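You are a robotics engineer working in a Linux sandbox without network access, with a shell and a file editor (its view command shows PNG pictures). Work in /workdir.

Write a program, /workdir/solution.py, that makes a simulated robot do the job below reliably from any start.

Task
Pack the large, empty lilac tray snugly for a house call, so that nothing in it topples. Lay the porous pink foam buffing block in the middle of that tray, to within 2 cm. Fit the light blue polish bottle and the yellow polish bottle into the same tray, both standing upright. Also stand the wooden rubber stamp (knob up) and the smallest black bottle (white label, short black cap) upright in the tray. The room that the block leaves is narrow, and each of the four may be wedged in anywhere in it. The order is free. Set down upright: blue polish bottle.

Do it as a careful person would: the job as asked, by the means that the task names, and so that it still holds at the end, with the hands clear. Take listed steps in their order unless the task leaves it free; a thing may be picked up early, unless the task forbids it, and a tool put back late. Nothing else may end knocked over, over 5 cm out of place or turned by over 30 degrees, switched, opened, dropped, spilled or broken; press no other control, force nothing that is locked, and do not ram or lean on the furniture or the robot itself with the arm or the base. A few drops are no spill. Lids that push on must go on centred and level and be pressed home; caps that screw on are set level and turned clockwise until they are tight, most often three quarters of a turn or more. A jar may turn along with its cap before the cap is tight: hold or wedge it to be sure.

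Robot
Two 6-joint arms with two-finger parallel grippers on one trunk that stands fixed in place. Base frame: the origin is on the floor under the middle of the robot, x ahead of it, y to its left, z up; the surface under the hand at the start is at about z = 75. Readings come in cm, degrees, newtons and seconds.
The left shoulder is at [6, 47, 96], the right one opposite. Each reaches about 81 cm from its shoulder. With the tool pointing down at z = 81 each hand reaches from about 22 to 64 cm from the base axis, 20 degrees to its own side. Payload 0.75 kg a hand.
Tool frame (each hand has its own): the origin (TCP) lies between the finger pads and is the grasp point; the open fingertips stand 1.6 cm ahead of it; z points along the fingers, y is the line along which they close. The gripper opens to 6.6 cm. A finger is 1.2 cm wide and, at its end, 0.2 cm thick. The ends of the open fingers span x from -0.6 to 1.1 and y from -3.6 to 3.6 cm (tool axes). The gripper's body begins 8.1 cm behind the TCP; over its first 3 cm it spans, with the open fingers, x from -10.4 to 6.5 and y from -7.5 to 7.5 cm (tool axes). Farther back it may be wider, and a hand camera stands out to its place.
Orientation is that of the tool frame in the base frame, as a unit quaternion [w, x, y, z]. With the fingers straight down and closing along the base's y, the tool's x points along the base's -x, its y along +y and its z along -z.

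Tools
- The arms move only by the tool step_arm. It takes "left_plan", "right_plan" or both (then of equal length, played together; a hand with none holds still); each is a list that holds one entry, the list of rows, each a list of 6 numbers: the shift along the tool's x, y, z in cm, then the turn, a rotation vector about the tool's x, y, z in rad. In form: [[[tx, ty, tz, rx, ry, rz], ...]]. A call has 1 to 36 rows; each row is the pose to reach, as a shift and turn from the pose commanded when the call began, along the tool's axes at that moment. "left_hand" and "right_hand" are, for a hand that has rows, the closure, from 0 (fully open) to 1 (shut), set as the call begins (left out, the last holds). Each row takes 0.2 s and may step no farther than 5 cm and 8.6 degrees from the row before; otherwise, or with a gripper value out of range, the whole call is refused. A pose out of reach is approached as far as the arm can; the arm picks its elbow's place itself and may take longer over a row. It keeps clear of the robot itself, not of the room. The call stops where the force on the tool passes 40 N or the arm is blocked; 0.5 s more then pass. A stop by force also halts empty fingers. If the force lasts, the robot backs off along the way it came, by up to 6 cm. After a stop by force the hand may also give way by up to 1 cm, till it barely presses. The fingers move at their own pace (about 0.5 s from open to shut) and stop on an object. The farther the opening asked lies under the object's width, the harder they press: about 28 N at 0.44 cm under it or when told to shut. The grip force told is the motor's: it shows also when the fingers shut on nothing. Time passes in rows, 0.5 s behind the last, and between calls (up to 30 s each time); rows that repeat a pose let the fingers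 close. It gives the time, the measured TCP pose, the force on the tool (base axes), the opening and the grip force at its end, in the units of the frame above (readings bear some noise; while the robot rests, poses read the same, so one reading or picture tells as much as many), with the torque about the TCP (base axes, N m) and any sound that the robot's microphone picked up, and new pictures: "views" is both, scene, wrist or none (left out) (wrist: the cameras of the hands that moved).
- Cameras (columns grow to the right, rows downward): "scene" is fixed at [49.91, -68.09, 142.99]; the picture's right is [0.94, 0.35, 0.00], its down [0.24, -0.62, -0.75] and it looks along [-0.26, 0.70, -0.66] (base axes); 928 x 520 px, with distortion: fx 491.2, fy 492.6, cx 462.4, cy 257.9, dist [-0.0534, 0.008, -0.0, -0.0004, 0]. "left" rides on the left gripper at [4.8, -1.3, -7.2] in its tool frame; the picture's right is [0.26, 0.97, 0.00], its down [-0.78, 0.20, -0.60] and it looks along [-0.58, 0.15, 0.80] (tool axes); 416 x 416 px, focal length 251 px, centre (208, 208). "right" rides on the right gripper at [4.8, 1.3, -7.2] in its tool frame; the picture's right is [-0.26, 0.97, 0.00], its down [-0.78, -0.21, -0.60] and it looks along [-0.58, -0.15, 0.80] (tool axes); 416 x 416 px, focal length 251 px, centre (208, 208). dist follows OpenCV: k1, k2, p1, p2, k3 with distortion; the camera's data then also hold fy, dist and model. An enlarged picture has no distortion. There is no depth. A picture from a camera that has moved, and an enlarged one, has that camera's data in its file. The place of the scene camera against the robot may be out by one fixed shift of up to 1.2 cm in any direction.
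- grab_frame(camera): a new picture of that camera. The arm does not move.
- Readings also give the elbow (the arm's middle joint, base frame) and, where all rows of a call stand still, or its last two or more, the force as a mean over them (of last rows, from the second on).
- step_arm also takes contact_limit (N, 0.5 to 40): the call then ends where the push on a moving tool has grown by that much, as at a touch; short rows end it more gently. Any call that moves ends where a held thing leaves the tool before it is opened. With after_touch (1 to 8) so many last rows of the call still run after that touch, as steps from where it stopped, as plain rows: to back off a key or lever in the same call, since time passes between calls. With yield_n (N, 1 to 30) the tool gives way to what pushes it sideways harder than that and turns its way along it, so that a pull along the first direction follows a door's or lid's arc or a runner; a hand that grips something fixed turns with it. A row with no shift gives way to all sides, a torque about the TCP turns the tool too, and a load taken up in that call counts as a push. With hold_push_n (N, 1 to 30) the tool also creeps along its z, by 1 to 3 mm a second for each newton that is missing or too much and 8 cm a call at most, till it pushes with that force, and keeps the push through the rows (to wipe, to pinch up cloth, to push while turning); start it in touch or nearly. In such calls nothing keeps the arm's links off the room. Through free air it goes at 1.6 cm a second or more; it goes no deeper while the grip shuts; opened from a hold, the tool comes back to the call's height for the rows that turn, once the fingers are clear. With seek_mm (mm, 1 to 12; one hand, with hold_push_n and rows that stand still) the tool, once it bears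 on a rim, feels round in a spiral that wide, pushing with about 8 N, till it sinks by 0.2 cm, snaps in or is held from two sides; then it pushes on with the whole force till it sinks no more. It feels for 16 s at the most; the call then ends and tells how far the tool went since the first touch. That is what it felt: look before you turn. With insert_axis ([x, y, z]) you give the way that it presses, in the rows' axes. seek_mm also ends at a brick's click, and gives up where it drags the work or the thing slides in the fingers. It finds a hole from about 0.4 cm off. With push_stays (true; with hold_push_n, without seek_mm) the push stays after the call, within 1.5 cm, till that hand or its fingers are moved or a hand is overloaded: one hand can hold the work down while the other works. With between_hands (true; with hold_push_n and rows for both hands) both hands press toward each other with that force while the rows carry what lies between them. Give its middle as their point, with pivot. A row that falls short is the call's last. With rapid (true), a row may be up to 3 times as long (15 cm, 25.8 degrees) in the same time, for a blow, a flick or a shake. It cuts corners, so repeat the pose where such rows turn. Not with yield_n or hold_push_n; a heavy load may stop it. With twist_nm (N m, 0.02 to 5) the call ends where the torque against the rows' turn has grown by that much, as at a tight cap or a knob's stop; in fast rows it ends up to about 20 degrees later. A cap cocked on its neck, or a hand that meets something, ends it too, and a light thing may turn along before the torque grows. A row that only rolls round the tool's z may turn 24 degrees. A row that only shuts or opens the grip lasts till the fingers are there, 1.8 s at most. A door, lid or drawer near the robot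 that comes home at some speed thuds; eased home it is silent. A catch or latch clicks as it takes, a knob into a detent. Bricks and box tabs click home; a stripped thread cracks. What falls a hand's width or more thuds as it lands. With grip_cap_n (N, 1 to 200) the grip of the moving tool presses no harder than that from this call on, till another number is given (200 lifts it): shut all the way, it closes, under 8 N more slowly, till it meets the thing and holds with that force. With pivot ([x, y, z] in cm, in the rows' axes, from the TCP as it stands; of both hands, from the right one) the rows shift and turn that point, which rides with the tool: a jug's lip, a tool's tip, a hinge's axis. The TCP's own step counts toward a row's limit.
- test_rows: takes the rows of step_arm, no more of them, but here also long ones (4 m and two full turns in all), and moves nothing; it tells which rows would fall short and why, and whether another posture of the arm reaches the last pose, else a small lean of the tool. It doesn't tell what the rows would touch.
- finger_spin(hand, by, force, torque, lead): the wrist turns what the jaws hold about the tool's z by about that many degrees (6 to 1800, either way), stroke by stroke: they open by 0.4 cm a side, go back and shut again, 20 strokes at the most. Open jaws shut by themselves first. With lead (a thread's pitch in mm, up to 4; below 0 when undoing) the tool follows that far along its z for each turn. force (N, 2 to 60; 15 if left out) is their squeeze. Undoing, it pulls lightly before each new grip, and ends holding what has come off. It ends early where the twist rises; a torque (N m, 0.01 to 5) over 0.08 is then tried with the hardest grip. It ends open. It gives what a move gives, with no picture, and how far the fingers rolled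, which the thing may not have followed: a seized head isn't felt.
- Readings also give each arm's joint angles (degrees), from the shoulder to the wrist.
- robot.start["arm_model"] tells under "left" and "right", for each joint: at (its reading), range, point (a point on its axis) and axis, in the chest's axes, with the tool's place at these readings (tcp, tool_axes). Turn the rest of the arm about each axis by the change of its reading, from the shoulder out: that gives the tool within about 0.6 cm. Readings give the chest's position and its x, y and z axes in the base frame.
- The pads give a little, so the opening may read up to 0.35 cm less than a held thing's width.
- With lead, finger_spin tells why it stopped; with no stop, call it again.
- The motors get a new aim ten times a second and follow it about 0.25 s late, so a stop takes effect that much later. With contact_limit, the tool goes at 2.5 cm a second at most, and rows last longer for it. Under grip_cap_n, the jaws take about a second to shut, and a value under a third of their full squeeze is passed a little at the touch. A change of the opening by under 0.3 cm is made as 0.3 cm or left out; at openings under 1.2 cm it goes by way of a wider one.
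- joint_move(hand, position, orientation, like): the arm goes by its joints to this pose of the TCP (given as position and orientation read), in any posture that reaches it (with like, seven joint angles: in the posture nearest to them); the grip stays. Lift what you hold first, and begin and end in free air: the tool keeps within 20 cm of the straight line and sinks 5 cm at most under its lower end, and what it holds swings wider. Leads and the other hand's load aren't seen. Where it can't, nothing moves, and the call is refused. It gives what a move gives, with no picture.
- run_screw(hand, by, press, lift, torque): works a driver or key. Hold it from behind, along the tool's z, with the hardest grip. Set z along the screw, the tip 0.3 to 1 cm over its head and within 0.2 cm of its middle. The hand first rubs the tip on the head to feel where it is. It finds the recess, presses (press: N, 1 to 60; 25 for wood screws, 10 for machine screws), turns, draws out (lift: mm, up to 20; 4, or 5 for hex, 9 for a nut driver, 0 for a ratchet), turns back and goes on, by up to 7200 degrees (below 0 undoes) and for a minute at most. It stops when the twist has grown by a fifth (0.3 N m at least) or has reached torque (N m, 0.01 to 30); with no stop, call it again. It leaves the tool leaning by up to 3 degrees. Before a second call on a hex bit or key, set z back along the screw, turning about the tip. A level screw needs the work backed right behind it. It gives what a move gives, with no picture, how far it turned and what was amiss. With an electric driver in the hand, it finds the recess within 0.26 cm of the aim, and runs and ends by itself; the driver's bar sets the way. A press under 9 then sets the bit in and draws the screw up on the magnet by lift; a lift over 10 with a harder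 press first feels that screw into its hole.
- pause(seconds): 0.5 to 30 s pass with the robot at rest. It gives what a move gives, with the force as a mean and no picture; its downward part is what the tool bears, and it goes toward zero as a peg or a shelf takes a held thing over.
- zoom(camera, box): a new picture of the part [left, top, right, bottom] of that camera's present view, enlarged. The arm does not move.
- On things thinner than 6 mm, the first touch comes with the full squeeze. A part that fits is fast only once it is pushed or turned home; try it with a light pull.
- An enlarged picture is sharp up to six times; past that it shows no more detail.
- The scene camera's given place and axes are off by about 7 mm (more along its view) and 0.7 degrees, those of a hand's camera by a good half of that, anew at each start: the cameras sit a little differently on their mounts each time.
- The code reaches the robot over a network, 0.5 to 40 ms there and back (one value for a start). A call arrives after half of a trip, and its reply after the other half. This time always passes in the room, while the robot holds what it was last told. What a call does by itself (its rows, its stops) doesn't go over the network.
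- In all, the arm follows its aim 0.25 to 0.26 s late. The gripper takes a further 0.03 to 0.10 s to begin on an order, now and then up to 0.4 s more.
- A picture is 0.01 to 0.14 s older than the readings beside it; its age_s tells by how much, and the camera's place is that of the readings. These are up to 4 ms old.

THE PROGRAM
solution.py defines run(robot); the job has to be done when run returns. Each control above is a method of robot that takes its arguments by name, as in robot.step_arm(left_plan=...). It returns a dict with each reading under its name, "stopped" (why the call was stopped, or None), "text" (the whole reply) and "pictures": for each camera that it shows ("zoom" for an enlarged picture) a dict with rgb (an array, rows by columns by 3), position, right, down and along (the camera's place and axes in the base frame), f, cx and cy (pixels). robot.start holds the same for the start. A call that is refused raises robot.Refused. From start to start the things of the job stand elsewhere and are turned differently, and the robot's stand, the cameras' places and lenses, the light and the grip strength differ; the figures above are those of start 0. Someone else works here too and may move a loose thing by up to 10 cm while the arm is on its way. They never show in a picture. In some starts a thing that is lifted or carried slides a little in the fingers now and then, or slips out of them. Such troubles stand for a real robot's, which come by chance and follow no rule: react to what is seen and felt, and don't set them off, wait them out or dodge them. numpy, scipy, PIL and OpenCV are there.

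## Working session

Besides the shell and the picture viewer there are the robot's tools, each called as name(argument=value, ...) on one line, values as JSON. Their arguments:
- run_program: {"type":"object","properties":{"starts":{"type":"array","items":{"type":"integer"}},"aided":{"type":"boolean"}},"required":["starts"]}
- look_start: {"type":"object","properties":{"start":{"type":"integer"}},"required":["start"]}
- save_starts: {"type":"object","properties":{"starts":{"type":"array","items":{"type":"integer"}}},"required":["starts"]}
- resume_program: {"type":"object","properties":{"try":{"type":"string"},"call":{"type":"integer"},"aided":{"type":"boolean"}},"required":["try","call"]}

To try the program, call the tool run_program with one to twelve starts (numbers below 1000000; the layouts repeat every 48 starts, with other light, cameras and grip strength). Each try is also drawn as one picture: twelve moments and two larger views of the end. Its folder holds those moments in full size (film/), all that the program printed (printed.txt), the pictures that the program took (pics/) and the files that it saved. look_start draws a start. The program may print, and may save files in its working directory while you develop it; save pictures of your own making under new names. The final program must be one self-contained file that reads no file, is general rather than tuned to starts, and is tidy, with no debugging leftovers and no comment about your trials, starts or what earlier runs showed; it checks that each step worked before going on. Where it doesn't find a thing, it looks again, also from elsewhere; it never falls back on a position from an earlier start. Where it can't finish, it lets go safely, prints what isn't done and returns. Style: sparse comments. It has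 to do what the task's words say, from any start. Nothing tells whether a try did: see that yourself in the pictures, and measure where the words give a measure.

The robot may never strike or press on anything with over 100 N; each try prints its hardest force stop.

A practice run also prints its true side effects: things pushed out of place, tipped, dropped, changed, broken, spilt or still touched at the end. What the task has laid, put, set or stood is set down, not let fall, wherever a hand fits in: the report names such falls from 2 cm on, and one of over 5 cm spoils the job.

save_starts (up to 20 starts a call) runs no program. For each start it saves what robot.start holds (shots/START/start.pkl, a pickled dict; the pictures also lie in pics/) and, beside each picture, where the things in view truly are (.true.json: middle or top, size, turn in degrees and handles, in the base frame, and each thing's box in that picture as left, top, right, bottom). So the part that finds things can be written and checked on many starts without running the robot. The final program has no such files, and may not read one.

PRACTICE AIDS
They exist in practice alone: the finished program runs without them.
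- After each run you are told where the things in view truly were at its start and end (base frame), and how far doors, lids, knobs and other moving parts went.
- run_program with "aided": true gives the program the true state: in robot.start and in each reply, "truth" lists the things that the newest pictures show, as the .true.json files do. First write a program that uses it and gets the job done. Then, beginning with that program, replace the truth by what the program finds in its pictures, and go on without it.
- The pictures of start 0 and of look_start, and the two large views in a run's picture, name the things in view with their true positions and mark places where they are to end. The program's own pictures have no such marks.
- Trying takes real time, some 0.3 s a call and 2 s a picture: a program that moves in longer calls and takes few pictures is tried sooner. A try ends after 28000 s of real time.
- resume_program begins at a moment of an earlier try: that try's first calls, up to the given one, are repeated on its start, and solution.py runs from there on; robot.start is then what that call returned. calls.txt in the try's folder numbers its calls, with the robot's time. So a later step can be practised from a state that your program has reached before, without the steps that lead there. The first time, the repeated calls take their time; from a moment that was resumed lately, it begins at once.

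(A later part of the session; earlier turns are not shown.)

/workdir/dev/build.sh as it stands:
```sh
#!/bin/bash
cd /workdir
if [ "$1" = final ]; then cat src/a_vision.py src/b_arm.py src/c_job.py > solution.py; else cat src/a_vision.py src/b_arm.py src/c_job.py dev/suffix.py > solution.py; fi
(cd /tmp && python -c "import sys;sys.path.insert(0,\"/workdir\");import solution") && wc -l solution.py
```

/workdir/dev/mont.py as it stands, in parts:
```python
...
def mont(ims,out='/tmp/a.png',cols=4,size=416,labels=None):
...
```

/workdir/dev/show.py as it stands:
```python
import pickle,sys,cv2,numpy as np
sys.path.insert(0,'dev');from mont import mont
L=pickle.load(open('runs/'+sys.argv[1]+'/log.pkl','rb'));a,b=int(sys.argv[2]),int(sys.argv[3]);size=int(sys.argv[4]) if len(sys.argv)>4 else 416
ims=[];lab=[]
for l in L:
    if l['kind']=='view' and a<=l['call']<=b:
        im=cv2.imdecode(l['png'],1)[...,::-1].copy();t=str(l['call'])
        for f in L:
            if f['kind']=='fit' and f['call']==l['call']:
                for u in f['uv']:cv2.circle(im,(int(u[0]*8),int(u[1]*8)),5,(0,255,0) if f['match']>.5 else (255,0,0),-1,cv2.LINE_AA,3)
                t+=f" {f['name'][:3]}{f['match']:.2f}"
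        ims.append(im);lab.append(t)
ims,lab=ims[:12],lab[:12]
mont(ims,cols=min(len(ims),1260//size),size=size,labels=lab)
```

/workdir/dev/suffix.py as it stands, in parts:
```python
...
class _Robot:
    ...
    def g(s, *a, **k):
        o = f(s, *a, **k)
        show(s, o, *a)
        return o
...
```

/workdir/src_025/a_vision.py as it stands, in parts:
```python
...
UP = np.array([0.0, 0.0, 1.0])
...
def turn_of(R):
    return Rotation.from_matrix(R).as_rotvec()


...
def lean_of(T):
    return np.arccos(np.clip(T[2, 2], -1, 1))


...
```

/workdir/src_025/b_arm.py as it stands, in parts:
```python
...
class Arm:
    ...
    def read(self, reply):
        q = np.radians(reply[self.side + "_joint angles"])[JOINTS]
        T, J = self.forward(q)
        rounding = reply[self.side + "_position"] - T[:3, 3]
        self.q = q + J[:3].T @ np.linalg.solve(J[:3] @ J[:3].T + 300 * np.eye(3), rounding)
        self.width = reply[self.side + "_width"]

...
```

```bash
cd /workdir; export OMP_NUM_THREADS=1; awk '/PLAN stamp/{f=1} f' runs/025_start1984/trace.txt | grep -v -E "whole|sight_packed" | cut -c1-330 | head -52; echo; grep -B7 -A3 "TROUBLE the left arm was stopped: stopped in row 10" runs/025_start140026/trace.txt | cut -c1-330; echo; grep -B7 -A5 "TROUBLE the right arm cannot" runs/025_start120020/trace.txt | cut -c1-230
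```

```text
[118   186s] PLAN stamp right at [ 32.16 -27.88  75.  ] tilt 0 reach/roll [32.88  0.15] spot None there [45.75 -0.3 ]
[119   191s]   move r [ 30.54 -29.5   87.5 ] miss [-0.16  0.16  0.29] w 6.6
[120   191s]    fit sight stamp m=0.76 n=67 d [ 0.71 -0.46 -0.07] rot [ 1.1 -4.8 -4.8]
[122   195s]   move r [ 31.94 -28.41  87.5 ] miss [ 0.13  0.05 -0.17] w 4.41
[123   197s]   move r [ 31.94 -28.41  84.2 ] miss [-0.01  0.01  0.07] w 4.41
[124   197s]    fit sight stamp m=0.77 n=91 d [0.2  0.26 0.17] rot [ 0.2 -0.  -1. ]
[125   199s]   move r [ 32.14 -28.18  80.2 ] miss [ 0.02  0.04 -0.03] w 4.41
[126   199s]    fit sight stamp m=0.73 n=130 d [ 0.37  0.2  -0.02] rot [ 0.6 -0.5 -0.5]
[128   202s]    fit sight_load stamp m=0.72 n=106 d [-0.13 -0.06 -0.14] rot [ 0.9 -0.5 -0.7]
[129   205s]   move r [ 32.32 -28.12  85.2 ] miss [-0.11  0.07  0.14] w 1.89
[130   205s]    fit sight_load stamp m=0.73 n=107 d [-0.02 -0.01 -0.02] rot [ 0.1 -0.2 -0.1]
[130   205s] PLAN stamp right at [ 32.23 -28.04  85.37] tilt 2 reach/roll None spot None there [45.71 -0.3 ]
[131   208s]   move r [28.14 -4.4  85.6 ] miss [ 0.23 -0.39 -0.5 ] w 1.89
[132   208s]    fit sight_load stamp m=0.70 n=105 d [ 0.01 -0.01  0.01] rot [0.1 0.  0.3]
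[132   208s]    fit sight tray m=0.99 d [-1.16 -0.52 -0.05] rot [-1.7  3.6  0. ] doubt 0.030 0.007
[132   208s]    room 0.35
[133   210s]   move r [25.95 -6.45 85.2 ] miss [-0.07  0.18 -0.12] w 1.89
[134   210s]    fit sight_load stamp m=0.81 n=104 d [ 0.01  0.06 -0.01] rot [-0.6  0.   0.7]
[134   210s]    fit sight tray m=0.96 d [ 0.14 -0.27 -0.03] rot [-0.2 -0.2  0. ] doubt 0.009 0.007
[134   210s]    room 0.35
[135   212s]   move r [26.03 -6.66 85.2 ] miss [-0.07  0.08  0.01] w 1.89
[136   212s]    fit sight_load stamp m=0.77 n=106 d [-0.   -0.05  0.01] rot [ 0.5  0.1 -0.3]
[136   212s]    fit sight tray m=0.99 d [0.02 0.03 0.  ] rot [ 0.1 -0.1 -0. ] doubt 0.009 0.007
[136   212s]    room 0.35
[137   214s]   move r [26.02 -6.64 79.9 ] miss [0.17 0.03 0.03] w 1.89
[138   214s]    fit sight_load stamp m=0.74 n=106 d [-0.   -0.01 -0.  ] rot [ 0.1  0.  -0.2]
[138   214s]    fit sight tray m=0.96 d [0.11 0.07 0.03] rot [ 0.4  0.3 -0.1] doubt 0.010 0.006
[138   214s]    room 0.35
[139   215s]   move r [26.18 -6.64 78.4 ] miss [ 0.17 -0.22 -0.03] w 1.89
[140   215s]    fit sight_load stamp m=0.77 n=106 d [ 0. -0. -0.] rot [0.  0.  0.1]
[140   215s]    fit sight tray m=0.96 d [ 0.05  0.02 -0.  ] rot [-0.   0.2 -0.1] doubt 0.008 0.005
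[140   215s]    room 0.35
[141   217s]   move r [26.26 -6.61 78.4 ] miss [0.06 0.16 0.02] w 1.89
[142   217s]    fit sight_load stamp m=0.76 n=106 d [-0.    0.01 -0.  ] rot [-0.  -0.   0.1]
[142   217s]    fit sight tray m=0.94 d [-0.01  0.02  0.  ] rot [-0.1  0.1  0.1] doubt 0.006 0.004
[142   217s]    room 0.35
[143   218s]   move r [26.26 -6.59 77.2 ] miss [0.1  0.11 0.09] w 1.89
[144   218s]    fit sight_load stamp m=0.75 n=106 d [-0.   -0.01 -0.01] rot [ 0.1 -0.  -0.1]
[144   218s]    fit sight tray m=0.94 d [0.01 0.03 0.01] rot [-0.1  0.1  0. ] doubt 0.005 0.003
[145   220s]   move r [26.28 -6.54 75.9 ] miss [0.07 0.22 0.3 ] w 1.89
[146   220s]    fit sight_load stamp m=0.71 n=111 d [ 0.1   0.07 -0.09] rot [-0.6  1.   0.6]
[146   220s]    fit sight tray m=0.94 d [-0.03 -0.04 -0.04] rot [-0.1  0.1  0.1] doubt 0.005 0.003
[147   222s]   move r [26.26 -6.57 75.9 ] miss [0.05 0.04 0.07] w 1.86
[148   222s]    fit sight_load stamp m=0.53 n=111 d [ 0.01 -0.01 -0.03] rot [0.1 0.1 0. ]
[148   222s]    fit slipped stamp m=0.74 n=135 d [ 1.76  0.09 -0.3 ] rot [-1.2 19.5 -0.4]
[148   222s]    fit sight tray m=0.95 d [-0.5  -0.56  0.03] rot [0.  0.1 1.6] doubt 0.004 0.003
[149   225s]   move r [25.79 -7.26 75.9 ] miss [ 0.17 -0.02  0.19] w 1.86
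[150   225s]    fit sight_load stamp m=0.54 n=143 d [ 0.08  0.03 -0.1 ] rot [-0.1  0.4  0.4]
[150   225s]    fit slipped stamp m=0.70 n=128 d [ 0.74  0.03 -0.41] rot [-0.5  8.4 -0.3]
[150   225s]    fit sight tray m=0.98 d [-0.31 -0.43 -0.05] rot [0.8 1.3 0.2] doubt 0.013 0.003
[151   228s]   move r [25.62 -7.79 75.9 ] miss [0.11 0.04 0.35] w 1.86
[152   228s]    fit sight_load stamp m=0.61 n=157 d [ 0.36  0.04 -0.23] rot [-0.2  4.   0. ]

[262   427s]   move l [33.36 35.35 79.6 ] miss [ 0.04 -0.02 -0.01] w 3.8
[263   427s]    fit sight black bottle m=0.80 n=175 d [0.13 0.1  0.02] rot [-0.7 -0.8  0.1]
[264   429s]   move l [33.47 35.47 76.9 ] miss [-0.1  -0.09 -0.05] w 3.8
[265   429s]    fit sight black bottle m=0.81 n=188 d [ 0.08 -0.    0.1 ] rot [-0.4  1.  -0.2]
[267   432s]    fit sight_load black bottle m=0.70 n=159 d [-0.02 -0.04 -0.1 ] rot [-0.3 -0.7 -0.1]
[267   432s]    fit slipped black bottle m=0.78 n=161 d [ 0.12 -0.01 -0.13] rot [-1.2  0.9 -0.3]
[268   436s]   move l [28.07 33.64 85.2 ] miss [ 0.01 -0.06  0.06] w 1.49
[269   438s] TROUBLE the left arm was stopped: stopped in row 10 (left hand): the arm was blocked (hand on something outside); the commanded pose is now the measured one {'buf': ([36.9, 8.5, 76.6], 0), 'bla': ([32.3, 32.9, 78.6], 112), 'sta': ([33.5, 12.5, 78.7], 0), 'blu': ([37.0, 11.8, 77.8], 0), 'yel': ([40.4, 10.8, 77.8], 0)
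[270   440s]   move l [30.35 32.97 85.2 ] miss [0.03 0.06 0.08] w 1.49
[271   440s]    fit sight_load black bottle m=0.80 n=166 d [-0.07  0.03  0.06] rot [ 0.  -0.5  0. ]
[271   440s] PLAN black bottle left at [30.3  32.97 85.29] tilt 63 reach/roll None spot [22.6 -5.9 76. ] there [50.85 -1.36]

[130   235s]    fit sight_load yellow bottle m=0.74 n=250 d [ 0.    0.01 -0.02] rot [-0.2  0.1  0. ]
[130   235s] PLAN yellow bottle right at [ 39.12 -20.96  85.01] tilt 64 reach/roll None spot [34.  -0.5 75. ] there [37.38  0.38]
[132   244s]   move r [34.  -0.5 85.2] miss [-0.12 -0.37  0.09] w 1.8
[133   246s]   move r [34.  -0.5 79. ] miss [-0.    0.1   0.09] w 1.8
[134   246s]    fit sight_load yellow bottle m=0.74 n=255 d [ 0.16  0.09 -0.31] rot [-1.4  2.7  0.2]
[135   248s]   move r [34.  -0.5 79. ] miss [0.07 0.08 0.12] w 1.8
[136   248s]    fit sight_load yellow bottle m=0.77 n=265 d [ 0.09  0.07 -0.19] rot [-1.1  1.5  0.2]
[136   248s] TROUBLE the right arm cannot reach [34. -1. 82.] {'buf': ([26.9, 5.2, 76.6], 0), 'bla': ([32.0, 27.0, 77.4], 0), 'sta': ([38.9, -30.4, 78.3], 0), 'blu': ([24.7, 7.4, 77.8], 0), 'yel': ([34.4, -1.0, 81.1], 2), 'tra': (
[138   251s]   move r [33.95 -0.6  85.2 ] miss [-0.02  0.04 -0.16] w 1.8
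[139   251s]    fit sight_load yellow bottle m=0.78 n=263 d [-0.01 -0.    0.02] rot [ 0.  -0.1  0. ]
[139   251s] PLAN yellow bottle right at [33.93 -0.55 85.05] tilt 69 reach/roll None spot [34.  -0.5 75. ] there [36.42 -0.07]
[141   261s]   move r [34.  -0.5 85.2] miss [-0.18 -0.26 -0.33] w 1.8
[142   263s]   move r [34.  -0.5 79. ] miss [0.13 0.23 0.3 ] w 1.8
```

```bash
cd /workdir; export OMP_NUM_THREADS=1; awk -F'[][ ]+' '$2>=152 && $2<=168' runs/025_start1984/trace.txt | grep -v -E "whole|sight_packed" | cut -c1-330 | head -40; python dev/show.py 025_start1984 140 156 315;  python - <<'E'
import pickle,numpy as np
L=pickle.load(open('runs/025_start1984/log.pkl','rb'))
for l in L:
    if l['kind']=='view' and 126<=l['call']<=160:
        t=l['truth'];y=np.radians(t['tray']['yaw']);R=np.array([[np.cos(y),-np.sin(y)],[np.sin(y),np.cos(y)]])
        rel=lambda n:(R.T@(np.array(t[n]['centre'][:2])-t['tray']['centre'][:2])).round(2)
        print(l['call'],t['tray']['centre'],t['tray']['yaw'],t['stamp']['centre'],t['stamp']['tilt'],t['stamp']['yaw'],t['stamp']['foot_top_z'],rel('stamp'),rel('buffing block'),t['buffing block']['yaw'],rel('blue bottle'))
E
grep -A4 "DONE" runs/025_start1984/trace.txt | grep packed | sed -n 4,6p | cut -c1-150
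```

```text
[152   228s]    fit sight_load stamp m=0.61 n=157 d [ 0.36  0.04 -0.23] rot [-0.2  4.   0. ]
[152   228s]    fit slipped stamp m=0.66 n=151 d [ 0.8   0.15 -0.52] rot [ 0.3 11.5  3.6]
[152   228s]    fit sight tray m=0.94 d [-0.12 -0.04 -0.05] rot [0.3 0.5 0.5] doubt 0.011 0.003
[153   232s]   move r [25.57 -7.9  75.9 ] miss [-0.24 -0.72 -0.43] w 1.86
[154   232s]    fit sight_load stamp m=0.51 n=126 d [ 0.09 -0.1  -0.16] rot [ 0.2  0.7 -1.7]
[154   232s]    fit slipped stamp m=0.70 n=177 d [ 1.17 -0.02 -1.4 ] rot [ 0.7 18.7  0.1]
[154   232s]    fit sight tray m=0.83 d [-0.16 -0.34 -0.12] rot [-0.6  0.6  0.7] doubt 0.060 0.003
[154   232s]    fit sight tray m=0.77 d [ 0.21 -0.43 -0.35] rot [-0.   0.8  1. ] doubt 0.078 0.003
[154   232s] TROUBLE the right arm cannot reach [26. -8. 80.] {'buf': ([30.0, -8.6, 76.6], 0), 'bla': ([32.0, 22.0, 77.4], 0), 'sta': ([25.2, -8.8, 79.0], 25), 'blu': ([27.4, -6.9, 77.8], 1), 'yel': ([29.8, -4.4, 77.8], 0), 'tra': ([29.2, -8.1, 75.9], 0)}
[156   237s]   move r [24.17 -9.84 85.2 ] miss [-0.02 -0.06 -9.24] w 1.86
[157   237s]    fit sight_load stamp m=0.72 n=332 d [ 0.04 -0.04  0.01] rot [-0.7 -1.7 -1.2]
[158   238s]   move r [24.17 -9.95 85.2 ] miss [-0.   -0.01 -9.27] w 1.86
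[158   238s] PLAN stamp right at [24.17 -9.96 75.93] tilt 56 reach/roll None spot [ 32.31 -28.16  75.  ] there [37.49  2.1 ]
[160   239s]   move r [ 32.31 -28.16  85.2 ] miss [-8.16 18.16 -9.29] w 1.86
[163   243s]   move r [ 32.31 -28.16  79.  ] miss [-7.67 16.3  -4.17] w 1.74
[164   243s]    fit sight_load stamp m=0.34 n=324 d [-0.42  0.11 -0.51] rot [ 0.1 -1.5  1. ]
[164   243s]    fit slipped stamp m=0.77 n=321 d [-0.35  0.98 -1.01] rot [-1.9  6.9 11.1]
[164   243s]    fit sight tray m=0.81 d [ 0.06 -1.95 -1.05] rot [-5.9 -0.6 -3.9] doubt 0.060 0.006
[164   243s]    fit sight tray m=0.74 d [-0.78 -1.83 -0.38] rot [-6.1 -0.6 -4. ] doubt 0.078 0.005
[167   254s] TROUBLE the right arm was stopped: stopped in row 21 (right hand): the force on the tool passed its limit at 47 N (the readings are from after the stop); the commanded pose is now the measured one {'buf': ([32.6, -20.1, 76.6], 2), 'bla': ([32.0, 22.0, 77.4], 0), 'sta': ([38.4, -17.6, 78.5], 90), 'blu': ([30.8, -17.8
126 [30.7, -5.6, 75.9] 50.0 [32.3, -28.2, 78.3] 0 43.0 [75.0, 81.6] [-16.28 -15.75] [ 0.07 -0.86] 39.0 [-0.31  2.09]
128 [30.7, -5.6, 75.9] 50.0 [32.2, -28.2, 78.3] 1 43.0 [75.0, 81.6] [-16.35 -15.68] [ 0.07 -0.86] 39.0 [-0.31  2.09]
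130 [30.7, -5.6, 75.9] 50.0 [32.1, -28.1, 88.7] 1 43.0 [85.4, 92.0] [-16.34 -15.54] [ 0.07 -0.86] 39.0 [-0.31  2.09]
132 [30.7, -5.6, 75.9] 50.0 [28.3, -4.9, 88.4] 2 49.0 [85.0, 91.7] [-1.01  2.29] [ 0.07 -0.86] 39.0 [-0.31  2.09]
134 [30.7, -5.6, 75.9] 50.0 [25.7, -6.4, 88.4] 4 51.0 [85.0, 91.8] [-3.83  3.32] [ 0.07 -0.86] 39.0 [-0.31  2.09]
136 [30.7, -5.6, 75.9] 50.0 [25.9, -6.8, 88.4] 4 51.0 [85.1, 91.8] [-4.    2.91] [ 0.07 -0.86] 39.0 [-0.31  2.09]
138 [30.7, -5.6, 75.9] 50.0 [26.1, -6.8, 83.2] 3 50.0 [79.8, 86.5] [-3.88  2.75] [ 0.07 -0.86] 39.0 [-0.31  2.09]
140 [30.7, -5.6, 75.9] 50.0 [26.2, -7.0, 81.7] 3 50.0 [78.3, 85.0] [-3.97  2.55] [ 0.07 -0.86] 39.0 [-0.31  2.09]
142 [30.7, -5.6, 75.9] 50.0 [26.2, -6.6, 81.7] 4 51.0 [78.3, 85.1] [-3.66  2.8 ] [ 0.07 -0.86] 39.0 [-0.31  2.09]
144 [30.7, -5.6, 75.9] 50.0 [26.2, -6.7, 80.6] 4 50.0 [77.2, 84.0] [-3.74  2.74] [ 0.07 -0.86] 39.0 [-0.31  2.09]
146 [30.6, -5.6, 75.9] 50.0 [26.1, -6.7, 79.6] 8 51.0 [76.2, 83.0] [-3.74  2.74] [ 0.05 -1.  ] 39.0 [-0.31  2.09]
148 [30.2, -6.2, 75.9] 52.0 [26.0, -7.1, 79.3] 17 51.0 [75.8, 82.8] [-3.29  2.76] [ 0.02 -1.  ] 40.0 [-0.38  2.11]
150 [30.0, -6.7, 75.9] 52.0 [25.7, -7.7, 79.5] 13 52.0 [76.0, 83.0] [-3.44  2.77] [ 0.02 -1.  ] 40.0 [-0.32  2.03]
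152 [30.0, -6.8, 75.9] 52.0 [25.6, -8.0, 79.6] 9 52.0 [76.1, 83.1] [-3.65  2.73] [ 0.1  -0.94] 41.0 [-0.38  2.11]
154 [29.2, -8.1, 75.9] 53.0 [25.2, -8.8, 79.0] 25 50.0 [75.5, 82.6] [-2.97  2.77] [ 0.08 -0.94] 41.0 [-0.12  2.16]
157 [29.1, -8.2, 75.9] 53.0 [25.2, -8.9, 79.0] 25 50.0 [75.4, 82.5] [-2.91  2.69] [ 0.08 -0.94] 41.0 [-0.06  2.08]
[118   186s]    packed buffing block [ 0.14 -0.98 -0.2 ] slot [ 0.1  -1.02 -0.21] true [ 0.07 -0.86 -0.19  0.   75.4 ]
[118   186s]    packed blue bottle [-0.35  2.08 -1.83] slot [-0.22  2.29 -0.  ] true [-0.31  2.09  0.75  0.   75.4 ]
[118   186s]    packed yellow bottle [ 3.27  1.75 -0.52] slot [ 3.18  1.83 -0.  ] true [ 3.28  1.84  0.45  0.   75.4 ]
```

View /tmp/a.png

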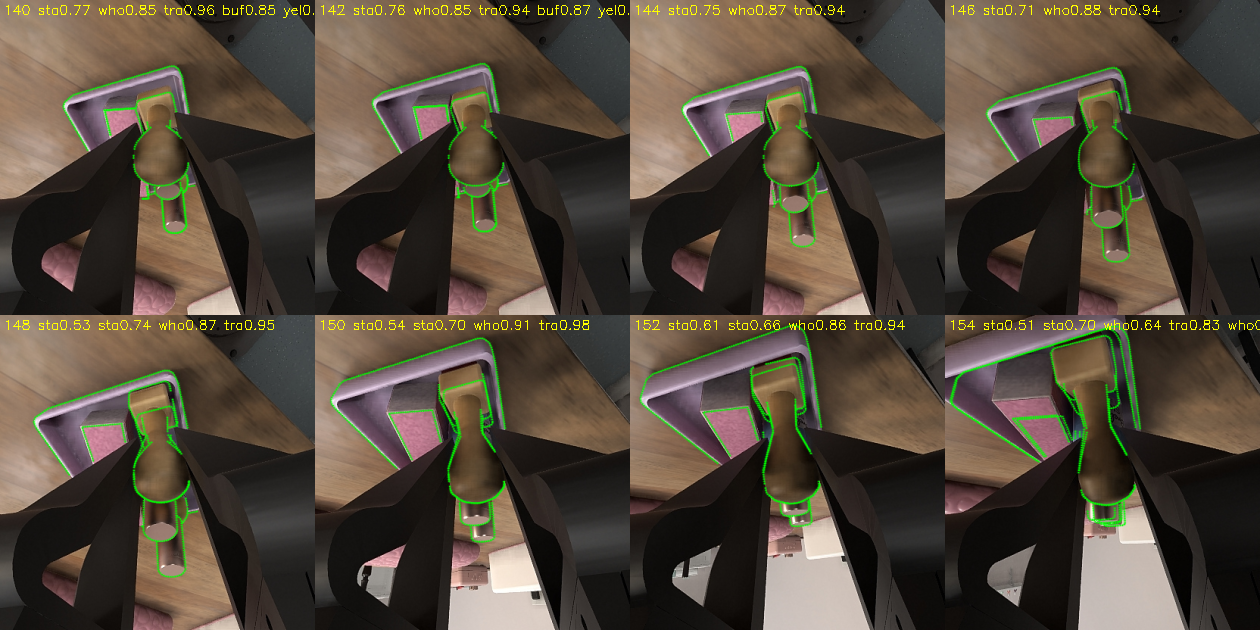

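```bash
cd /workdir; export OMP_NUM_THREADS=1; ls runs/025_start1984; sed -n '150,168p' runs/025_start1984/calls.txt | cut -c1-420; python - <<'E'
import pickle,numpy as np
np.set_printoptions(precision=1,suppress=True,linewidth=200)
L=pickle.load(open('runs/025_start1984/log.pkl','rb'))
for l in L:
    if l['kind']=='step' and 149<=l['call']<=168:
        r=l['r'];print(l['call'],r['time'],r['right_position'],r['right_joint angles'],r['right_contact_force'],r['stopped'],[ (k,r[k]) for k in r if not k.startswith(('left','right','chest','time','stopped'))])
    if l['kind']=='move' and 149<=l['call']<=168: print('    goal',None if l['goal'] is None else np.degrees(l['goal']),'aim',np.degrees(l['aim']),'q',np.degrees(l['q']))
s=pickle.load(open('shots/16/start.pkl','rb'));print(s['arm_model']['right']['range'])
E
```

```text
calls.txt
film
film.png
log.pkl
pics
printed.txt
solution.py
trace.txt
150 225.0 s grab_frame
151 228.1 s step_arm
152 228.1 s grab_frame
153 232.4 s step_arm
154 232.4 s grab_frame
155 236.1 s step_arm
156 236.9 s step_arm
157 236.9 s grab_frame
158 237.7 s step_arm
159 238.7 s step_arm
160 239.4 s step_arm
161 240.2 s step_arm
162 240.9 s step_arm
163 243.1 s step_arm
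164 243.1 s grab_frame
165 248.1 s step_arm
166 249.7 s step_arm
167 254.2 s step_arm
168 255.4 s step_arm
149 225.0 [25.92, -7.31, 81.11] [66.3, 22.4, 0.0, 113.9, -15.8, 24.9, 31.4] [4.7, 12.6, -2.9] None []
    goal [ 66.5  22.6 114.  -15.8  24.6  31.6] aim [ 66.3  21.2 114.6 -15.4  24.4  31.5] q [ 66.3  22.4 113.9 -15.8  24.9  31.4]
151 228.1 [25.78, -7.72, 81.23] [67.1, 20.1, 0.0, 121.4, -39.2, 13.4, 56.0] [4.3, 12.3, -2.7] None []
    goal [ 67.2  20.7 121.2 -38.8  13.4  55.5] aim [ 67.2  19.4 122.  -38.4  12.9  55.6] q [ 67.1  20.1 121.4 -39.2  13.4  56. ]
153 232.4 [25.54, -8.04, 80.41] [70.1, 21.4, 0.0, 124.6, -79.5, 15.2, 96.7] [2.2, 0.3, 3.4] None []
    goal [  68.4   20.6  129.  -126.8   13.8  140.5] aim [  68.4   19.9  129.6 -126.    13.4  140.1] q [ 70.1  21.4 124.6 -79.5  15.2  96.7]
155 236.1 [25.52, -8.09, 80.35] [70.1, 21.4, 0.0, 124.6, -79.5, 15.2, 96.6] [0.8, 0.7, 3.1] None []
156 236.9 [25.52, -8.1, 80.34] [70.1, 21.4, 0.0, 124.7, -80.0, 15.2, 97.2] [1.9, 2.1, 4.5] None []
    goal [ 70.1   7.8 121.2 -38.1  24.7  53. ] aim [ 68.4   7.  124.2 -41.4  23.4  56.2] q [ 70.2  21.4 124.7 -80.   15.2  97.2]
158 237.7 [25.52, -8.11, 80.33] [70.2, 21.4, 0.0, 124.7, -80.1, 15.2, 97.2] [2.6, 2.8, 5.1] None []
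    goal [ 70.2   7.6 121.3 -38.1  24.7  53. ] aim [ 68.4   3.2 120.8 -34.5  28.4  49.3] q [ 70.2  21.5 124.7 -80.1  15.2  97.2]
159 238.7 [25.51, -8.13, 80.31] [70.2, 21.4, 0.0, 124.7, -80.1, 15.2, 97.2] [0.6, 1.9, 3.9] None []
160 239.4 [25.51, -8.14, 80.3] [70.2, 21.4, 0.0, 124.8, -80.1, 15.2, 97.2] [1.5, 0.9, 4.6] None []
    goal [   9.5   21.   114.3   47.5   86.  -144.1] aim [   7.7   18.5  111.2   51.1   89.7 -147.7] q [ 70.2  21.5 124.8 -80.1  15.2  97.2]
161 240.2 [25.52, -8.16, 80.3] [70.2, 21.5, 0.0, 124.8, -80.1, 15.2, 97.2] [1.7, 0.6, 4.0] None []
162 240.9 [25.52, -8.17, 80.28] [70.2, 21.5, 0.0, 124.8, -80.1, 15.2, 97.2] [1.0, 0.9, 4.3] None []
163 243.1 [25.74, -9.78, 79.2] [62.6, 20.9, 0.0, 129.6, -163.6, 4.3, 164.6] [5.0, 9.7, -0.2] None []
    goal [   9.5   30.1  114.9   48.4   79.5 -151.4] aim [   5.9   27.7  111.8   52.    83.2 -155.1] q [  62.6   20.9  129.6 -163.6    4.3  164.6]
165 248.1 [25.77, -9.87, 79.19] [62.2, 20.8, 0.0, 129.7, -172.8, 4.2, 173.5] [1.6, 4.6, 0.4] None []
166 249.7 [25.13, -4.51, 86.27] [69.3, 16.4, 0.0, 130.4, -157.1, 21.9, 175.1] [1.5, 6.1, -7.4] None []
167 254.2 [39.66, -16.3, 77.12] [44.1, 28.7, 0.0, 114.6, -17.3, 13.6, -10.0] [4.0, 5.0, 2.2] stopped in row 21 (right hand): the force on the tool passed its limit at 47 N (the readings are from after the stop); the commanded pose is now the measured one [('stops so far', '1, the hardest at 47 N')]
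168 255.4 [39.93, -16.16, 77.2] [44.2, 28.7, 0.0, 115.0, -21.6, 12.0, -5.3] [4.5, 3.7, 0.8] None [('stops so far', '1, the hardest at 47 N')]
[[-175.0, 175.0], [-104.0, 70.0], [0.0, 0.0], [2.0, 178.0], [-175.0, 175.0], [-105.0, 126.0], [-175.0, 175.0]]
```

```bash
cd /workdir; cat > solution.py <<'E'
import numpy as np
def run(robot):
    def show(r):
        print({k: v for k, v in r.items() if k in ('time', 'right_position', 'right_joint angles', 'stopped')}, [k for k in r if not k.startswith(('left', 'right'))])
        print('TEXT', [l for l in r['text'].split('\n') if not l.startswith(('left', 'chest', 'right_'))])
    show(robot.start)
    show(robot.step_arm(right_plan=[[[0, 0, 0, 0, 0, 0]] * 3]))
    show(robot.step_arm(right_plan=[[[0, 0, -1, 0, 0, 0], [0, 0, -2, 0, 0, 0], [0, 0, -3, 0, 0, 0]]]))
    show(robot.step_arm(right_plan=[[[0, 0, -1, 0, 0, 0], [0, 0, -2, 0, 0, 0], [0, 0, -3, 0, 0, 0]]]))
E
```

```text
(no output)
```

resume_program(try="025_start1984", call=153)

```text
start 1984: the program ran to its end; ended at 236 s after 3 calls; force stops 0; side effects: stamp is still touched; picture: runs/026_start1984/film.png
truly, at the start (base frame, cm): buffing block middle [38.1, -17.5, 76.2], turned 0.0 degrees; swab tray top [30.6, -5.6, 75.4], turned 50.0 degrees; primer bottle middle [32.0, 22.0, 77.4], turned -90.0 degrees; rubber stamp middle [32.3, -28.2, 78.3], turned 43.0 degrees; sky polish bottle middle [40.0, 13.0, 77.4], turned -90.0 degrees; lemon polish bottle middle [40.0, -23.0, 77.4], turned -90.0 degrees; lemon brush cap middle [40.0, -23.0, 78.9], turned -90.0 degrees; sky brush cap middle [40.0, 13.0, 78.9], turned -90.0 degrees; primer brush cap middle [32.0, 22.0, 78.7], turned -90.0 degrees; swab tray middle [30.6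, -5.6, 75.9], turned 50.0 degrees; practice nail middle [50.5, -26.5, 78.6], turned 0.0 degrees; practice nail middle [51.1, -31.7, 78.6], turned 0.0 degrees; practice nail middle [50.5, -36.9, 78.6], turned 0.0 degrees; gold nail stand middle [50.5, -26.5, 76.8], turned 0.0 degrees; silver nail stand middle [51.1, -31.7, 76.8], turned 0.0 degrees; pink nail stand middle [50.5, -36.9, 76.8], turned 0.0 degrees
truly, at the end (base frame, cm): buffing block middle [29.0, -10.1, 76.6], turned 41.0 degrees; swab tray top [28.1, -9.6, 75.4], turned 53.0 degrees; primer bottle middle [32.0, 22.0, 77.4], turned -90.0 degrees; rubber stamp middle [22.5, -11.5, 82.7], turned 49.0 degrees; sky polish bottle middle [26.8, -8.2, 77.8], turned -85.0 degrees; lemon polish bottle middle [28.8, -5.8, 77.8], turned -101.0 degrees; sky brush cap middle [26.8, -8.2, 79.3], turned -85.0 degrees; lemon brush cap middle [28.8, -5.8, 79.3], turned -101.0 degrees; swab tray middle [28.1, -9.6, 75.9], turned 53.0 degrees; primer brush cap middle [32.0, 22.0, 78.7], turned -90.0 degrees; ninety second button middle [52.0, 34.0, 85.0], slid to -0.0 (shut 0.0, open 0.2); practice nail middle [50.5, -26.5, 78.6], turned 0.0 degrees; gold nail stand middle [50.5, -26.5, 76.8], turned 0.0 degrees; practice nail middle [51.1, -31.7, 78.6], turned 0.0 degrees; silver nail stand middle [51.1, -31.7, 76.8], turned 0.0 degrees; practice nail middle [50.5, -36.9, 78.6], turned 0.0 degrees
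truly, parts that move: ninety second button slides from 0 (shut) to 2 (open) mm: -0 at the start, -0 to -0 on the way, -0 at the end
{'stopped': None, 'time': 232.4, 'right_position': [25.55, -8.02, 80.39], 'right_joint angles': [70.1, 21.4, 0.0, 124.6, -79.5, 15.2, 96.7]} ['stopped', 'text', 'time', 'chest position', 'chest axes', 'pictures', 'arm_model']
TEXT ['time: 232.4', "right hand out of reach, approached as far as the arm can: row 14 (row 14: the arm would meet the robot's body; short by 0.2 cm and 3.0 degrees)", "right joints allow a turn about the tool's z of: [0.0, -20.0]"]
{'stopped': None, 'time': 233.5, 'right_position': [25.54, -8.04, 80.37], 'right_joint angles': [70.1, 21.4, 0.0, 124.6, -79.5, 15.2, 96.7]} ['stopped', 'text', 'time', 'chest position', 'chest axes', 'pictures']
TEXT ['time: 233.5', "right joints allow a turn about the tool's z of: [0.0, -20.0]"]
{'stopped': None, 'time': 234.6, 'right_position': [24.39, -9.57, 81.27], 'right_joint angles': [71.2, 17.9, 0.0, 127.3, -70.1, 16.6, 88.0]} ['stopped', 'text', 'time', 'chest position', 'chest axes', 'pictures']
TEXT ['time: 234.6', "right joints allow a turn about the tool's z of: [90.0, -260.0]"]
{'stopped': None, 'time': 235.7, 'right_position': [22.99, -10.64, 83.99], 'right_joint angles': [73.1, 11.4, 0.0, 130.0, -60.0, 19.2, 79.0]} ['stopped', 'text', 'time', 'chest position', 'chest axes', 'pictures']
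TEXT ['time: 235.7', "right joints allow a turn about the tool's z of: [90.0, -250.0]"]
```

```bash
cd /workdir; export OMP_NUM_THREADS=1; dev/build.sh; cat > dev/leanstat.py <<'E'
import pickle,glob,sys,numpy as np
exec(''.join(open(f'src/{n}.py').read() for n in('a_vision',)))
np.set_printoptions(precision=1,suppress=True,linewidth=220)
R={}
for d in sorted(sum([glob.glob('runs/'+a+'*') for a in sys.argv[1].split(',')],[])):
    try:L=pickle.load(open(d+'/log.pkl','rb'))
    except Exception:continue
    V={l['call']:l for l in L if l['kind']=='view'};F={}
    for l in L:
        if l['kind']=='fit' and l['by']!='detect':F.setdefault(l['call'],[]).append(l)
    calls=sorted(F);known=set();acc={};state=None
    for c in calls:
        fs=F[c];ld=[f for f in fs if f['by']=='sight_load'];tr=[f for f in fs if f['by']=='sight' and f['name']=='tray']
        if not ld:
            f=fs[0]
            if f['by']=='sight' and f['name']!='tray' and lean_of(f['guess'])<.1:
                if state!=('pick',f['name']):acc=dict(rot=np.zeros(3),m=[]);state=('pick',f['name'])
                acc['rot']+=np.degrees(turn_of(f['T'][:3,:3]@f['guess'][:3,:3].T));acc['m'].append(f['match']);acc['cam']=f['pose']
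            else:state=None
        elif tr and state and state[0]=='pick':
            acc['tray']=np.degrees(turn_of(tr[0]['T'][:3,:3]@tr[0]['guess'][:3,:3].T));state=('low',state[1])
        elif tr and state and state[0]=='low':
            t=V[c]['truth'].get(state[1])
            if t and t['foot_top_z'][0]<78.9:
                cam=acc['cam'];fw=cam[:3,2]*[1,1,0];fw/=norm(fw);B=np.array([np.cross(UP,fw),fw])
                R.setdefault(state[1],[]).append((d[5:],B@acc['rot'],B@acc['tray'],t['tilt'],np.mean(acc['m']),np.degrees(np.arccos(-cam[2,2]))));state=None
for n,r in R.items():
    a=np.array([x[1] for x in r]);b=np.array([x[2] for x in r]);t=np.array([x[3] for x in r])
    print(n,len(r),'pick rot mean',a.mean(0),'sd',a.std(0),'tray rot mean',b.mean(0),'sd',b.std(0),'sum sd',(a+b).std(0),'true tilt',np.bincount(t))
for x in R['stamp']:print(x[0],*x[1:4],round(x[4],2),round(x[5]))
E
python dev/leanstat.py 019,02[0-5]
```

```text
1567 solution.py
buffing block 48 pick rot mean [1.4 0. ] sd [2.  2.5] tray rot mean [-0.7  0.3] sd [1.1 0.9] sum sd [1.9 2.3] true tilt [ 2 35 10  1]
blue bottle 47 pick rot mean [0.4 0.1] sd [1.2 1.2] tray rot mean [-0.4 -0.1] sd [0.9 0.8] sum sd [1.3 1. ] true tilt [26 15  4  2]
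yellow bottle 46 pick rot mean [ 0.3 -0.2] sd [1. 1.] tray rot mean [-0.3 -0.1] sd [0.8 0.7] sum sd [0.9 0.9] true tilt [27 17  1  0  1]
stamp 45 pick rot mean [-0.4  0.5] sd [1.6 1.1] tray rot mean [ 0.1 -0.2] sd [1.7 1.3] sum sd [1.6 1.3] true tilt [ 4 25  7  2  3  1  3]
black bottle 41 pick rot mean [-0.2 -0.3] sd [1.3 1.3] tray rot mean [0.2 0.3] sd [0.8 1.1] sum sd [1.3 1. ] true tilt [ 7 22  7  5]
019_start140030 [-0.1  0.5] [ 1.7 -2.8] 5 0.79 49
019_start200028 [-1.2 -0.2] [-0.8 -4. ] 4 0.84 37
019_start210003 [0.7 0.2] [-1.5  1.5] 1 0.74 58
019_start230023 [0.6 0.5] [-0.3 -0.2] 1 0.81 58
019_start300005 [-2.2  1.2] [-1.5  1.4] 3 0.76 58
019_start320033 [-2.3  0.6] [ 0.7 -0.7] 2 0.89 37
019_start330009 [-0.6  1.3] [1.  0.1] 1 0.86 48
019_start340006 [1.6 0.8] [-1.3 -1. ] 1 0.74 48
022_start102 [-1.  -2.6] [1.4 1.7] 0 0.85 48
022_start106 [-0.4  0.7] [1.2 0.3] 1 0.88 48
022_start121 [0.1 1.2] [-0.7 -1.1] 2 0.76 37
022_start200028 [ 0.1 -0.2] [-0.8 -0.3] 1 0.78 58
022_start60 [-0.2  0. ] [1.8 1.5] 4 0.79 58
022_start65 [-2.2  0. ] [1.7 0.3] 1 0.82 37
022_start73 [-0.4  1. ] [-0.9 -0.8] 1 0.78 37
022_start76 [ 1.3 -0. ] [-1.6 -0. ] 1 0.76 58
023_start11916 [2.2 1.3] [-2. -1.] 1 0.77 49
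023_start18119 [-1.8  3.1] [ 0.4 -1.1] 1 0.8 58
023_start22011 [-0.6  1.8] [-4.6 -1. ] 6 0.7 48
023_start26217 [-0.2  0.8] [ 0.  -1.3] 1 0.75 58
023_start32883 [ 1.1 -0.2] [-1.7  1.4] 1 0.76 58
023_start34850 [0.4 0. ] [4.5 2.5] 4 0.74 48
023_start36011 [ 2.4 -0.4] [-1.6  0.8] 6 0.72 48
023_start6408 [-0.9  1.6] [ 0.9 -1.2] 1 0.73 48
023_start65238 [-1.8 -1.9] [1.  1.9] 1 0.83 48
023_start83537 [-2.7  0.3] [ 2.3 -0.5] 1 0.85 36
023_start84439 [1.4 0.2] [-2.9 -1.1] 2 0.73 58
023_start86765 [-0.9  0.8] [ 0.7 -0.8] 2 0.82 37
024_start110027 [-2.   1.9] [ 1.1 -2.5] 1 0.79 49
024_start11916 [ 0.7 -0.1] [-0.6  0.5] 1 0.78 49
024_start130009 [-1.4  0.4] [ 0.8 -1.5] 1 0.78 48
024_start140028 [0.2 0.1] [-0.1  0.3] 1 0.77 49
024_start22011 [0.7 1.1] [-0.4 -0.8] 0 0.77 48
024_start430039 [0.8 1.2] [-0.9  1.4] 1 0.74 48
024_start440021 [-1.2  0.3] [ 0.5 -0.7] 0 0.8 58
025_start11916 [2.  1.1] [-1.9 -0.9] 1 0.76 49
025_start120020 [-1.7 -0.7] [1.4 0.6] 2 0.82 48
025_start140026 [3.7 2.4] [ 0.5 -0.1] 1 0.86 48
025_start1984 [-5.5 -0.5] [ 4.  -0.1] 3 0.75 36
025_start29569 [-0.8 -1.8] [-0.2  0.6] 6 0.8 49
025_start440021 [-2.1  0.9] [-1.2  1.5] 2 0.77 58
025_start52399 [-0.8  2.1] [ 0.4 -1.4] 1 0.79 67
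025_start83780 [-2.4 -0.4] [1.9 0.5] 1 0.79 58
025_start84889 [-0.3  1.1] [-0.6 -0.6] 2 0.78 37
025_start85987 [-1.2  1.2] [ 0.5 -0.5] 0 0.81 48
```

```bash
cd /workdir; export OMP_NUM_THREADS=1; cat > dev/crop.py <<'E'
"""crop.py name run:call ... : enlarged crops, raw and with the best fit"""
import pickle,sys,cv2,numpy as np
sys.path.insert(0,'dev');from mont import mont
name=sys.argv[1];raw=[];ov=[];lab=[]
for a in sys.argv[2:]:
    d,c=a.split(':');c=int(c);L=pickle.load(open(f'runs/{d}/log.pkl','rb'))
    l=next(l for l in L if l['kind']=='view' and l['call']==c);fs=[f for f in L if f['kind']=='fit' and f['call']==c and f['name'].startswith(name)]
    im=cv2.imdecode(l['png'],1)[...,::-1];f=max(fs,key=lambda f:f['match']);lo,hi=f['uv'].min(0),f['uv'].max(0);m=(lo+hi)/2;h=max(hi-lo)/2+12;k=315/(2*h)
    M=np.array([[k,0,157-k*m[0]],[0,k,157-k*m[1]]]);r=cv2.warpAffine(im,M,(315,315),flags=cv2.INTER_CUBIC);r=(255*(r/255)**.7).astype(np.uint8);o=r.copy()
    for g,col in((fs[0],(255,0,0)),(f,(0,255,0))):
        for u in g['uv']@M[:,:2].T+M[:,2]:cv2.circle(o,(int(u[0]*8),int(u[1]*8)),7,col,-1,cv2.LINE_AA,3)
    raw.append(r);ov.append(o);lab.append(f"{d[9:]}:{c} {f['match']:.2f} t{l['truth'][f['name']]['tilt']}")
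ims=[];L2=[]
for i in range(0,len(raw),4):
    pad=[raw[0]*0]*(4-len(raw[i:i+4]));ims+=raw[i:i+4]+pad+ov[i:i+4]+pad;L2+=(lab[i:i+4]+['']*4)[:4]+['']*4
mont(ims,cols=4,size=315,labels=L2)
E
grep -E "fit (sight_load|slipped|sight) stamp" runs/025_start29569/trace.txt | cut -c1-120 | head -32; python dev/crop.py stamp 025_start1984:120 025_start1984:124 025_start1984:126 025_start1984:140 023_start22011:125 023_start22011:127 023_start36011:127 023_start36011:129
```

```text
[ 16    49s]    fit sight stamp m=0.75 n=46 d [ 0.03  0.   -0.33] rot [ 1.2 -2.7 -0.5]
[172   262s]    fit sight stamp m=0.89 n=82 d [ 0.55  0.3  -0.15] rot [ 0.2  1.1 -0.8]
[176   267s]    fit sight stamp m=0.84 n=124 d [ 0.09  0.02 -0.07] rot [ 0.1 -1.9 -2.2]
[178   269s]    fit sight stamp m=0.81 n=157 d [ 0.06 -0.02 -0.03] rot [-0.2 -0.1 -1.9]
[180   272s]    fit sight_load stamp m=0.79 n=142 d [-0.14 -0.1  -0.06] rot [ 0.5 -1.2 -1.2]
[182   275s]    fit sight_load stamp m=0.80 n=141 d [ 0.01 -0.01  0.  ] rot [-0.1  0.1 -0.6]
[185   283s]    fit sight_load stamp m=0.74 n=137 d [-0.04 -0.18 -0.07] rot [ 0.8 -0.3 -2.9]
[187   285s]    fit sight_load stamp m=0.72 n=140 d [ 0.04 -0.01 -0.04] rot [ 0.2  0.4 -0.1]
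[189   286s]    fit sight_load stamp m=0.75 n=140 d [ 0.06  0.03 -0.04] rot [0.2 0.6 1.5]
[194   294s]    fit sight stamp m=0.84 n=84 d [-0.28 -0.05  0.04] rot [ 0.   0.6 -2. ]
[197   302s]    fit sight stamp m=0.78 n=80 d [-0.43 -1.48 -0.05] rot [-1.9  0.1 -2.8]
[201   308s]    fit sight stamp m=0.70 n=104 d [0.19 0.21 0.04] rot [-0.1  0.  -1.3]
[203   310s]    fit sight stamp m=0.73 n=143 d [-0.13 -0.06  0.04] rot [-0.   0.1 -1.2]
[205   314s]    fit sight_load stamp m=0.60 n=136 d [ 0.02 -0.11 -0.3 ] rot [ 1.  -1.3 -1.7]
[205   314s]    fit slipped stamp m=0.65 n=122 d [-0.57 -0.08 -0.18] rot [ 0.9 -7.3 -1.8]
[207   318s]    fit sight_load stamp m=0.66 n=122 d [-0.01 -0.02 -0.01] rot [ 0.2 -0.2  0.2]
[209   320s]    fit sight_load stamp m=0.68 n=123 d [-0.01  0.01 -0.02] rot [-0.1 -0.1  0.5]
[211   322s]    fit sight_load stamp m=0.71 n=125 d [0.05 0.04 0.  ] rot [-0.4  0.6 -0.3]
[213   324s]    fit sight_load stamp m=0.75 n=122 d [-0.05 -0.05 -0.  ] rot [ 0.4 -0.7 -0.5]
[215   326s]    fit sight_load stamp m=0.75 n=123 d [ 0.01 -0.01  0.  ] rot [0.1 0.1 0.1]
[217   328s]    fit sight_load stamp m=0.74 n=123 d [0.01 0.01 0.01] rot [-0.1  0.1  0.1]
[219   329s]    fit sight_load stamp m=0.76 n=123 d [-0.    0.01 -0.01] rot [-0.1 -0.  -0.2]
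[221   331s]    fit sight_load stamp m=0.71 n=125 d [ 0.04 -0.02 -0.01] rot [0.2 0.3 0.2]
[223   332s]    fit sight_load stamp m=0.70 n=126 d [ 0.15 -0.04 -0.06] rot [0.3 1.4 0.2]
```

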